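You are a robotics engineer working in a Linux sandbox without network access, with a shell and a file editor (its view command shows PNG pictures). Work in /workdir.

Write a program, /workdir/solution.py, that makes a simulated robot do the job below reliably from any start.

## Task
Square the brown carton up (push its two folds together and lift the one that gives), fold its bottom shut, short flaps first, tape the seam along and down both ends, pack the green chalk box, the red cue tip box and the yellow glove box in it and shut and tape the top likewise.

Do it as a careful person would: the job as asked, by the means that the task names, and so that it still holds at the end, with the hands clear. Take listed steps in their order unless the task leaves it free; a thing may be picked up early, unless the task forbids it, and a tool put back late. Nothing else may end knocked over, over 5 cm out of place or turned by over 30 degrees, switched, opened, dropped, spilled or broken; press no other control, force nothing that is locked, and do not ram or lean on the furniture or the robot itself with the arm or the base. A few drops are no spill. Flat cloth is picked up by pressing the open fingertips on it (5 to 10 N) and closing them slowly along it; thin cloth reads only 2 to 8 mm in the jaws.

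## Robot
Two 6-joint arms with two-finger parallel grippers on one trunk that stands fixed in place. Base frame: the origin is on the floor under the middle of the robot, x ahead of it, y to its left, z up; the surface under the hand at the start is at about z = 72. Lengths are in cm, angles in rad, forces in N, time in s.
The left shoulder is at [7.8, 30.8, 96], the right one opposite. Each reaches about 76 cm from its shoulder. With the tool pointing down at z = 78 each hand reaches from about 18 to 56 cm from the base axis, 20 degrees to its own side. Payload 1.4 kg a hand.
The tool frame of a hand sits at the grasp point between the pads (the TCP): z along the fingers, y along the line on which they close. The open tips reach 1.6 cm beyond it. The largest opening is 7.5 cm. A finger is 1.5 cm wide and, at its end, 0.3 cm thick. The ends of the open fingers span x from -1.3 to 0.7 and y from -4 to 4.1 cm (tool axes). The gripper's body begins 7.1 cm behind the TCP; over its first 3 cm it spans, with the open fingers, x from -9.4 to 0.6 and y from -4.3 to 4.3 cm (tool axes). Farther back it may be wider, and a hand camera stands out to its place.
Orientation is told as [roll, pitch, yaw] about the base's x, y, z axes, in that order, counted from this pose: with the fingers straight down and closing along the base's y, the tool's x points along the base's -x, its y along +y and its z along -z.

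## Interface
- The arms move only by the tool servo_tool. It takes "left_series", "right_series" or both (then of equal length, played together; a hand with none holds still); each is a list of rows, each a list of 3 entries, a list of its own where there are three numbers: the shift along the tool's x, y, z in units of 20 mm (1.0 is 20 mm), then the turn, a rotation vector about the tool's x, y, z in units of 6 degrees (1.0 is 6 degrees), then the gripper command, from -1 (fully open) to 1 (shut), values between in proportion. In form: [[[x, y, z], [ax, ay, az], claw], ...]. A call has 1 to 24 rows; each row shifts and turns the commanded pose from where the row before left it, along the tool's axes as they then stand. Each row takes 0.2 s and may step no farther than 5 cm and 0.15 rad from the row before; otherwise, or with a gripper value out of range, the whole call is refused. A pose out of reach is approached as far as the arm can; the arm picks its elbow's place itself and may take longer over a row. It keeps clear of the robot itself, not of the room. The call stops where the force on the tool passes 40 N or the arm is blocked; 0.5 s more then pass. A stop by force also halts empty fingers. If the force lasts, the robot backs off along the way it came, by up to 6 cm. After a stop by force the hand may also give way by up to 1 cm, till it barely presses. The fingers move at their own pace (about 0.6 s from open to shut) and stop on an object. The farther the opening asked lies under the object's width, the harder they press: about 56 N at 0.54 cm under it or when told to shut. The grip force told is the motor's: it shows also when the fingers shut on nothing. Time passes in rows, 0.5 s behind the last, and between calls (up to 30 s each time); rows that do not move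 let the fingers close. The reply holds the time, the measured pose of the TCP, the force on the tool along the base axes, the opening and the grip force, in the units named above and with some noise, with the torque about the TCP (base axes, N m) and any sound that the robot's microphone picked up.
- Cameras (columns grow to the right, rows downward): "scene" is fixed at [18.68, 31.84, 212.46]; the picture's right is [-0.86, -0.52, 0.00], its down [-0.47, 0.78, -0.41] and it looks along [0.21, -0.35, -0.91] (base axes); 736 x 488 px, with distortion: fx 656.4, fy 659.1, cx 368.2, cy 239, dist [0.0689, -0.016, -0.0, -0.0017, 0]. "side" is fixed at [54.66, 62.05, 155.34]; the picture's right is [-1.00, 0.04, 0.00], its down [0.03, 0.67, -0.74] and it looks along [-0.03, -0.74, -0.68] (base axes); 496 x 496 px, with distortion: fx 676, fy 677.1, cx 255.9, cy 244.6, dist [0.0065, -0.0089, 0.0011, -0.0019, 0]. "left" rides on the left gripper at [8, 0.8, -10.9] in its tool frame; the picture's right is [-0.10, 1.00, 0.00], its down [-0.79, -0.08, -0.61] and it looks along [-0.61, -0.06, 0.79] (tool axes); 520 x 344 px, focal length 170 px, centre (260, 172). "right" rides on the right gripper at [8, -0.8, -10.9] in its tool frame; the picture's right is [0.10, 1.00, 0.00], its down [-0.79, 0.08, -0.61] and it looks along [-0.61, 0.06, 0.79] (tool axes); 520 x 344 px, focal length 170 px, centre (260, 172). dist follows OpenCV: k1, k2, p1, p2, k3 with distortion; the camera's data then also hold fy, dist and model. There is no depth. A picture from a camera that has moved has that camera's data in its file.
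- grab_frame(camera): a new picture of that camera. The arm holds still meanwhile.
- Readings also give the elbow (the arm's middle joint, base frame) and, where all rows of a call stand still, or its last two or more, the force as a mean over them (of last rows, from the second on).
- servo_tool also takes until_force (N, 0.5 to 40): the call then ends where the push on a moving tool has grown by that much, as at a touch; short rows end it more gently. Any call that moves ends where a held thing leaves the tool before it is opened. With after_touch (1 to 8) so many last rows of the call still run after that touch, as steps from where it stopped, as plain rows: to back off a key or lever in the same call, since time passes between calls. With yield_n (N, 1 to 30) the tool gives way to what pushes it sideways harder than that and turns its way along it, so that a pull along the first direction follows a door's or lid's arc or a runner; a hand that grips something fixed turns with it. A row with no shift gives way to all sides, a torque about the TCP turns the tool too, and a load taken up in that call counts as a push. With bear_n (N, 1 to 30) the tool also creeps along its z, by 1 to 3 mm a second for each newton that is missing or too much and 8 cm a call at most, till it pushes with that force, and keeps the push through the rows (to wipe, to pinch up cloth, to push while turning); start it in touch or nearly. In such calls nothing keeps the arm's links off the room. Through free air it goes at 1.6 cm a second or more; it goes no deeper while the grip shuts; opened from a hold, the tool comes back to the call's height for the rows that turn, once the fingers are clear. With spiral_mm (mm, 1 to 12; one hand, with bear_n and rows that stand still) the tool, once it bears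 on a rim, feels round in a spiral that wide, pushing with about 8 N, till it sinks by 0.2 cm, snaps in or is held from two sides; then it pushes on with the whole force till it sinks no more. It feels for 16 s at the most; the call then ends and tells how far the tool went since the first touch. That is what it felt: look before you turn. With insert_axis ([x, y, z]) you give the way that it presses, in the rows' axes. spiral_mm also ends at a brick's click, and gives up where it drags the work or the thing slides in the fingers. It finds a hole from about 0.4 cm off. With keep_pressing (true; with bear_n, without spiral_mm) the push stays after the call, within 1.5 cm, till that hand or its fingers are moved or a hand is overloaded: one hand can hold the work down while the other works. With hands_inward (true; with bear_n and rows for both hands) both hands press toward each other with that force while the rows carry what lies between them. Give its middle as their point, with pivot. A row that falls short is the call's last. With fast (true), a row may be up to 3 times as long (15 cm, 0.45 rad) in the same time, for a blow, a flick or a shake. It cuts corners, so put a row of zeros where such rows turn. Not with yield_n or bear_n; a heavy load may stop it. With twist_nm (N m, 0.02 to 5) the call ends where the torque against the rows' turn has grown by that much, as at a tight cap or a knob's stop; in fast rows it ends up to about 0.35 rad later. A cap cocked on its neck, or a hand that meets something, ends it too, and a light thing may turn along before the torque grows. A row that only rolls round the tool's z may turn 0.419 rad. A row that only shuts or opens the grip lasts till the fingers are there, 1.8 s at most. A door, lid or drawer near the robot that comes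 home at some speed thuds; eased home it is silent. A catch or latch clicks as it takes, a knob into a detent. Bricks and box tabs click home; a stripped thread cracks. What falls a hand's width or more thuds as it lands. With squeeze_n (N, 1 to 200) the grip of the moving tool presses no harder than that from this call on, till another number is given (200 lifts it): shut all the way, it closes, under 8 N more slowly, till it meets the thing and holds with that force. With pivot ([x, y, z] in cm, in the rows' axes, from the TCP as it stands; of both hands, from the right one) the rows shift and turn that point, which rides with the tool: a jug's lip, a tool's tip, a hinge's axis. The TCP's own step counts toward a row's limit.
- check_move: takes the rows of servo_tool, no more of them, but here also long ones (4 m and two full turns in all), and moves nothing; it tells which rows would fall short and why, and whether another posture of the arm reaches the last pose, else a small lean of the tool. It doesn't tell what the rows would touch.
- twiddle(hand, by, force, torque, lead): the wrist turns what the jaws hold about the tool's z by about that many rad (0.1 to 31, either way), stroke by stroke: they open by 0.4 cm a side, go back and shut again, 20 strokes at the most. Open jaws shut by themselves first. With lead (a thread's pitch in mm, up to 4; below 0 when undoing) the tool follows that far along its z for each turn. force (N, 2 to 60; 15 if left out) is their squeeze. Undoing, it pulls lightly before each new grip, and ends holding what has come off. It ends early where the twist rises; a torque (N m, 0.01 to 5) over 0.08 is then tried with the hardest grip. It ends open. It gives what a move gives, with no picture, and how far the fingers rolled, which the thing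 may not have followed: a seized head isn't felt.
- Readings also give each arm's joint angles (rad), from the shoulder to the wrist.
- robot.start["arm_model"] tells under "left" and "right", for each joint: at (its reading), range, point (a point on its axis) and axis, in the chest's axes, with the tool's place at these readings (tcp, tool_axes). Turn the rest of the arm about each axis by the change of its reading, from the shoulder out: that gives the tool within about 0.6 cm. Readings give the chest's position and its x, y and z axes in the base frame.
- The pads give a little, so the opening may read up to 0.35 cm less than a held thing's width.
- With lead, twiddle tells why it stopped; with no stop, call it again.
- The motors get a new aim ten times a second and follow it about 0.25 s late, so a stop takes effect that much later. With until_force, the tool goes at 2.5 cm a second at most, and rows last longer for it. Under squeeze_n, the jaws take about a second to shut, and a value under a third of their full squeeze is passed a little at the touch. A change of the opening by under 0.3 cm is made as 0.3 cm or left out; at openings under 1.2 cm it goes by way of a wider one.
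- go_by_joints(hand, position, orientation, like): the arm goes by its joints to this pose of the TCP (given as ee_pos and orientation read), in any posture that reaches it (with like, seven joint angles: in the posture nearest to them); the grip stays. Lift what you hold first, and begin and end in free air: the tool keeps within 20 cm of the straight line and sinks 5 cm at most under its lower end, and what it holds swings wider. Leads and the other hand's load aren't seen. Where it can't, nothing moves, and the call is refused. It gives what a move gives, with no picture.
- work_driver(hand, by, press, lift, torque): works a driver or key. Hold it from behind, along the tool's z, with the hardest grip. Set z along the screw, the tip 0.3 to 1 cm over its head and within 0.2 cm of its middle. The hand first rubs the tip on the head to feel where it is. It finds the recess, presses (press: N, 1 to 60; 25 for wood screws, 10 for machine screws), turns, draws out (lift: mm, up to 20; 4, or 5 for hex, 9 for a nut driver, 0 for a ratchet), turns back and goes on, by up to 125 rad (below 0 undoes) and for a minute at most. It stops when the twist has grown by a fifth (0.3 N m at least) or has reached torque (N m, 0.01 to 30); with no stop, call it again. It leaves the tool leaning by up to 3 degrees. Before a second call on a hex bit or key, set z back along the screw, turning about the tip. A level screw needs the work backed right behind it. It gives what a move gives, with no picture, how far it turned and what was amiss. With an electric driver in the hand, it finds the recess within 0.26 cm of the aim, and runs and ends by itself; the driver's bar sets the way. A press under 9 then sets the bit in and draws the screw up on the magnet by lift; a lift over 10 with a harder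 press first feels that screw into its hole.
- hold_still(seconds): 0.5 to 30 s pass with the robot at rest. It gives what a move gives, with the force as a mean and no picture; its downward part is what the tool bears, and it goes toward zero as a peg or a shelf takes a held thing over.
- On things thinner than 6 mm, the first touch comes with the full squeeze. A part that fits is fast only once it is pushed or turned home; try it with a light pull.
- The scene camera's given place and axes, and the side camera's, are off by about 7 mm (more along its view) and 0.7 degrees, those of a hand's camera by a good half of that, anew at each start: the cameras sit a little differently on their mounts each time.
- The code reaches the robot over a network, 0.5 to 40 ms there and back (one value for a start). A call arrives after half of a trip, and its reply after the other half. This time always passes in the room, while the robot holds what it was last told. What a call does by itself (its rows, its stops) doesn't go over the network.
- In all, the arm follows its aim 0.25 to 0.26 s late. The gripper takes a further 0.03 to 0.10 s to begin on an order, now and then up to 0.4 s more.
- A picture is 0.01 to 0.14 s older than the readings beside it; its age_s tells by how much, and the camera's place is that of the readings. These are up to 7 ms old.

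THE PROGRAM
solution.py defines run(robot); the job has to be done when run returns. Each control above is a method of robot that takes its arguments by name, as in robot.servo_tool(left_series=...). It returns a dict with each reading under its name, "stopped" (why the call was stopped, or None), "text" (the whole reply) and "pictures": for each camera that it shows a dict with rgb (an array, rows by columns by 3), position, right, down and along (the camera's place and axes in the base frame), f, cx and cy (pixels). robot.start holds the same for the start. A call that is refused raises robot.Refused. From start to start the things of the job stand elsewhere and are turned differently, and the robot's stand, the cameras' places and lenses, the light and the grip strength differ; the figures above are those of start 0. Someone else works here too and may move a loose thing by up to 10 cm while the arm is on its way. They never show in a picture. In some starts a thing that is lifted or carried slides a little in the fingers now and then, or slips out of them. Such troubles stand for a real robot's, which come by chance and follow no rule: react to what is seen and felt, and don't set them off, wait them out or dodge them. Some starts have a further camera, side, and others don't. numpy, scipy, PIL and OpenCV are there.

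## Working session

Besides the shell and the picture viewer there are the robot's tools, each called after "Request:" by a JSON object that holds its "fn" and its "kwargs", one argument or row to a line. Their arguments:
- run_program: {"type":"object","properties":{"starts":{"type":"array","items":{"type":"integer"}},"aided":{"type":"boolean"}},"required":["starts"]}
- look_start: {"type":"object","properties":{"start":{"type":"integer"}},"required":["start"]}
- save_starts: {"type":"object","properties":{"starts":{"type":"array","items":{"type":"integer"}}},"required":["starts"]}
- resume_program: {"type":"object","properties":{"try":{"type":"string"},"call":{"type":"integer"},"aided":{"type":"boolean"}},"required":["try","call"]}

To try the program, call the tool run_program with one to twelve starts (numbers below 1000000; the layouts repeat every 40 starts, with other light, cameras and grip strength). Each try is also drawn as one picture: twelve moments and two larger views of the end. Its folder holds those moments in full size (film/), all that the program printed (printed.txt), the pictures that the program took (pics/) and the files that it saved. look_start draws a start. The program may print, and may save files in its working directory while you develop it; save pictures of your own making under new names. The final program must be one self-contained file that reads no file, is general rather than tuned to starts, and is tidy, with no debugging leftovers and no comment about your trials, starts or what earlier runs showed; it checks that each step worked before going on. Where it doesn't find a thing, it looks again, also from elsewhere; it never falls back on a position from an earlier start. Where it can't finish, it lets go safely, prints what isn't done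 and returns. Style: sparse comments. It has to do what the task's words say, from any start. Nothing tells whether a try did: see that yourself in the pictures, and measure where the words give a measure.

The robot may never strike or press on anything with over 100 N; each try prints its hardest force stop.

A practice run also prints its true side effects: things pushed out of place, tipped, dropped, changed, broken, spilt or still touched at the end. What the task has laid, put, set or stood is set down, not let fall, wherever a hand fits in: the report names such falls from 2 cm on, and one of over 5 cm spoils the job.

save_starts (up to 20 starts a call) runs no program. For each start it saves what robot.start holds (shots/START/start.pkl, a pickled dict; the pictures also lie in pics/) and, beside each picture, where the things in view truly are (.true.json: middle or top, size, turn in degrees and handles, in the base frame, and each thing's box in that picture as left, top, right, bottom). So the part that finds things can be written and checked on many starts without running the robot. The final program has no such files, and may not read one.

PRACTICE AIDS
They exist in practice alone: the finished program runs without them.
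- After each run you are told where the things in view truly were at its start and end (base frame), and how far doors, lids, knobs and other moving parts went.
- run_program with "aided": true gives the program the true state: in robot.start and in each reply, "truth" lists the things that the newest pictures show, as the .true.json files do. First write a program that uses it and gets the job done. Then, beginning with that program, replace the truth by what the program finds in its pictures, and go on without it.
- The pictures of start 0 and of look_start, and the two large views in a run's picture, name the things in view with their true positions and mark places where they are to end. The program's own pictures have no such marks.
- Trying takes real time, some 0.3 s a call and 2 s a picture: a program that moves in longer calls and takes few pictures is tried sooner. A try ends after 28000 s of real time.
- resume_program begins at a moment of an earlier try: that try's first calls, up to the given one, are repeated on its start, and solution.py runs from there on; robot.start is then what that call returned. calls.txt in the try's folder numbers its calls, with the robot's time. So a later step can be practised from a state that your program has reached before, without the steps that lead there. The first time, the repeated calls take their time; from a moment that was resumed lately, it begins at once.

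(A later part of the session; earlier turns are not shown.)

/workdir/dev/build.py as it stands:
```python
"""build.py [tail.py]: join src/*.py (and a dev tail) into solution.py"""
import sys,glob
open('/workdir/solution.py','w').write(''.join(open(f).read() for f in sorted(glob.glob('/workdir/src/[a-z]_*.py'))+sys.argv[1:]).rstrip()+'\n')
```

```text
truly, at the end (base frame, cm): brown carton middle [47.5, 0.5, 77.2], turned -44.0 degrees; green chalk box middle [46.1, -4.5, 74.0], turned -40.0 degrees; brown carton inside top [42.2, -5.1, 72.8], turned -44.0 degrees; red cue tip box middle [43.7, -10.7, 74.3], turned 137.0 degrees; yellow glove box middle [41.8, -5.3, 77.1], turned -134.0 degrees; brown carton left top flap middle [37.1, -0.1, 81.7], turned to 93.6 degrees (shut 90.0, open 0.0); red tape gun middle [20.9, -24.8, 74.9], turned -47.0 degrees; brown carton left wall middle [34.2, 2.4, 77.2], turned to 87.8 degrees (shut 90.0, open 0.0); brown carton front top flap middle [44.8, -2.3, 82.3], turned to 90.0 degrees (shut 90.0, open 0.0); brown carton back top flap middle [39.9, -8.3, 82.3], turned to 90.3 degrees (shut 90.0, open 0.0); brown carton back wall middle [37.2, -11.0, 77.2], turned to 92.2 degrees (shut 90.0, open 0.0); brown carton right top flap middle [47.6, -10.5, 81.9], turned to 90.0 degrees (shut 90.0, open 0.0); brown carton left bottom flap middle [37.1, -0.1, 72.5], turned to 89.7 degrees (shut 90.0, open 0.0); brown carton right wall middle [50.4, -13.0, 77.2], turned to 87.8 degrees (shut 90.0, open 0.0); brown carton front bottom flap middle [44.8, -2.3, 72.2], turned to 90.0 degrees (shut 90.0, open 0.0); brown carton back bottom flap middle [39.9, -8.3, 72.2], turned to 90.0 degrees (shut 90.0, open 0.0)
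truly, parts that move: brown carton back bottom flap turns from 90 (shut) to 0 (open) degrees: 0 at the start, -1.6 to 90.4 on the way, 90 at the end; brown carton left bottom flap turns from 90 (shut) to 0 (open) degrees: 0 at the start, 0 to 152.6 on the way, 89.7 at the end; brown carton back wall turns from 90 (shut) to 0 (open) degrees: 178 at the start, 45 to 178 on the way, 92.2 at the end; brown carton front bottom flap turns from 90 (shut) to 0 (open) degrees: 0 at the start, -0.8 to 90.4 on the way, 90 at the end; brown carton back top flap turns from 90 (shut) to 0 (open) degrees: 0 at the start, -2.4 to 90.3 on the way, 90.3 at the end; brown carton left wall turns from 90 (shut) to 0 (open) degrees: 2 at the start, 2 to 135 on the way, 87.8 at the end; brown carton front top flap turns from 90 (shut) to 0 (open) degrees: 0 at the start, 0 to 90.3 on the way, 90 at the end; brown carton left top flap turns from 90 (shut) to 0 (open) degrees: 0 at the start, -1.6 to 156.4 on the way, 93.6 at the end
END t1206

start 363: the program ran to its end; ended at 1402 s after 729 calls; force stops 0; side effects: none; picture: runs/135_start363/film.png
truly, at the start (base frame, cm): brown carton middle [43.2, -15.0, 72.2], turned -128.0 degrees; green chalk box middle [35.1, 9.1, 73.4], turned 68.0 degrees; brown carton inside top [39.7, -12.3, 79.8], turned -128.0 degrees; red cue tip box middle [50.9, 2.1, 73.5], turned 148.0 degrees; yellow glove box middle [65.2, -8.0, 73.7], turned 109.0 degrees; brown carton back bottom flap middle [26.9, -21.3, 73.1], turned to 0.0 degrees (shut 90.0, open 0.0); brown carton left bottom flap middle [38.7, -7.0, 72.8], turned to 0.0 degrees (shut 90.0, open 0.0); brown carton back wall middle [33.9, -26.8, 73.1], turned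 to 178.0 degrees (shut 90.0, open 0.0); brown carton front bottom flap middle [36.2, -9.5, 72.2], turned to 0.0 degrees (shut 90.0, open 0.0); brown carton left wall middle [45.4, -12.3, 72.8], turned to 2.0 degrees (shut 90.0, open 0.0); brown carton back top flap middle [40.8, -32.3, 73.1], turned to 0.0 degrees (shut 90.0, open 0.0); brown carton front top flap middle [50.2, -20.6, 72.2], turned to 0.0 degrees (shut 90.0, open 0.0); brown carton left top flap middle [52.0, -17.6, 72.8], turned to 0.0 degrees (shut 90.0, open 0.0); red tape gun middle [15.5, -43.2, 74.9], turned -37.0 degrees; carton leaflet middle [55.9, -42.1, 85.3], turned -136.0 degrees
truly, at the end (base frame, cm): brown carton middle [36.6, -11.5, 77.2], turned 135.0 degrees; green chalk box middle [45.4, -4.8, 74.0], turned -40.0 degrees; brown carton inside top [42.1, -6.0, 72.8], turned 135.0 degrees; red cue tip box middle [42.3, -10.4, 74.2], turned 139.0 degrees; yellow glove box middle [41.4, -5.5, 77.1], turned 49.0 degrees; brown carton right top flap middle [36.7, -0.6, 81.9], turned to 90.2 degrees (shut 90.0, open 0.0); brown carton front top flap middle [39.3, -8.8, 82.3], turned to 90.3 degrees (shut 90.0, open 0.0); brown carton right wall middle [33.9, 2.0, 77.2], turned to 87.9 degrees (shut 90.0, open 0.0); brown carton back top flap middle [44.4, -2.9, 82.3], turned to 90.3 degrees (shut 90.0, open 0.0); brown carton left top flap middle [47.0, -11.1, 81.9], turned to 90.0 degrees (shut 90.0, open 0.0); red tape gun middle [15.7, -42.5, 74.9], turned -39.0 degrees; carton leaflet middle [55.9, -42.1, 85.3], turned -136.0 degrees; brown carton back wall middle [47.1, -0.2, 77.2], turned to 92.1 degrees (shut 90.0, open 0.0); brown carton left wall middle [49.8, -13.7, 77.2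], turned to 87.9 degrees (shut 90.0, open 0.0); brown carton front bottom flap middle [39.3, -8.8, 72.2], turned to 90.0 degrees (shut 90.0, open 0.0); brown carton left bottom flap middle [47.0, -11.1, 72.5], turned to 89.7 degrees (shut 90.0, open 0.0)
truly, parts that move: brown carton back bottom flap turns from 90 (shut) to 0 (open) degrees: 0 at the start, -0.6 to 90.5 on the way, 90 at the end; brown carton left bottom flap turns from 90 (shut) to 0 (open) degrees: 0 at the start, -2.5 to 158.2 on the way, 89.7 at the end; brown carton back wall turns from 90 (shut) to 0 (open) degrees: 178 at the start, 45 to 178 on the way, 92.1 at the end; brown carton front bottom flap turns from 90 (shut) to 0 (open) degrees: 0 at the start, -0.1 to 90.5 on the way, 90 at the end; brown carton left wall turns from 90 (shut) to 0 (open) degrees: 2 at the start, 2 to 135 on the way, 87.9 at the end; brown carton back top flap turns from 90 (shut) to 0 (open) degrees: 0 at the start, 0 to 90.3 on the way, 90.3 at the end; brown carton front top flap turns from 90 (shut) to 0 (open) degrees: 0 at the start, -1.6 to 90.3 on the way, 90.3 at the end; brown carton left top flap turns from 90 (shut) to 0 (open) degrees: 0 at the start, 0 to 144.1 on the way, 90 at the end
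END t1402
```

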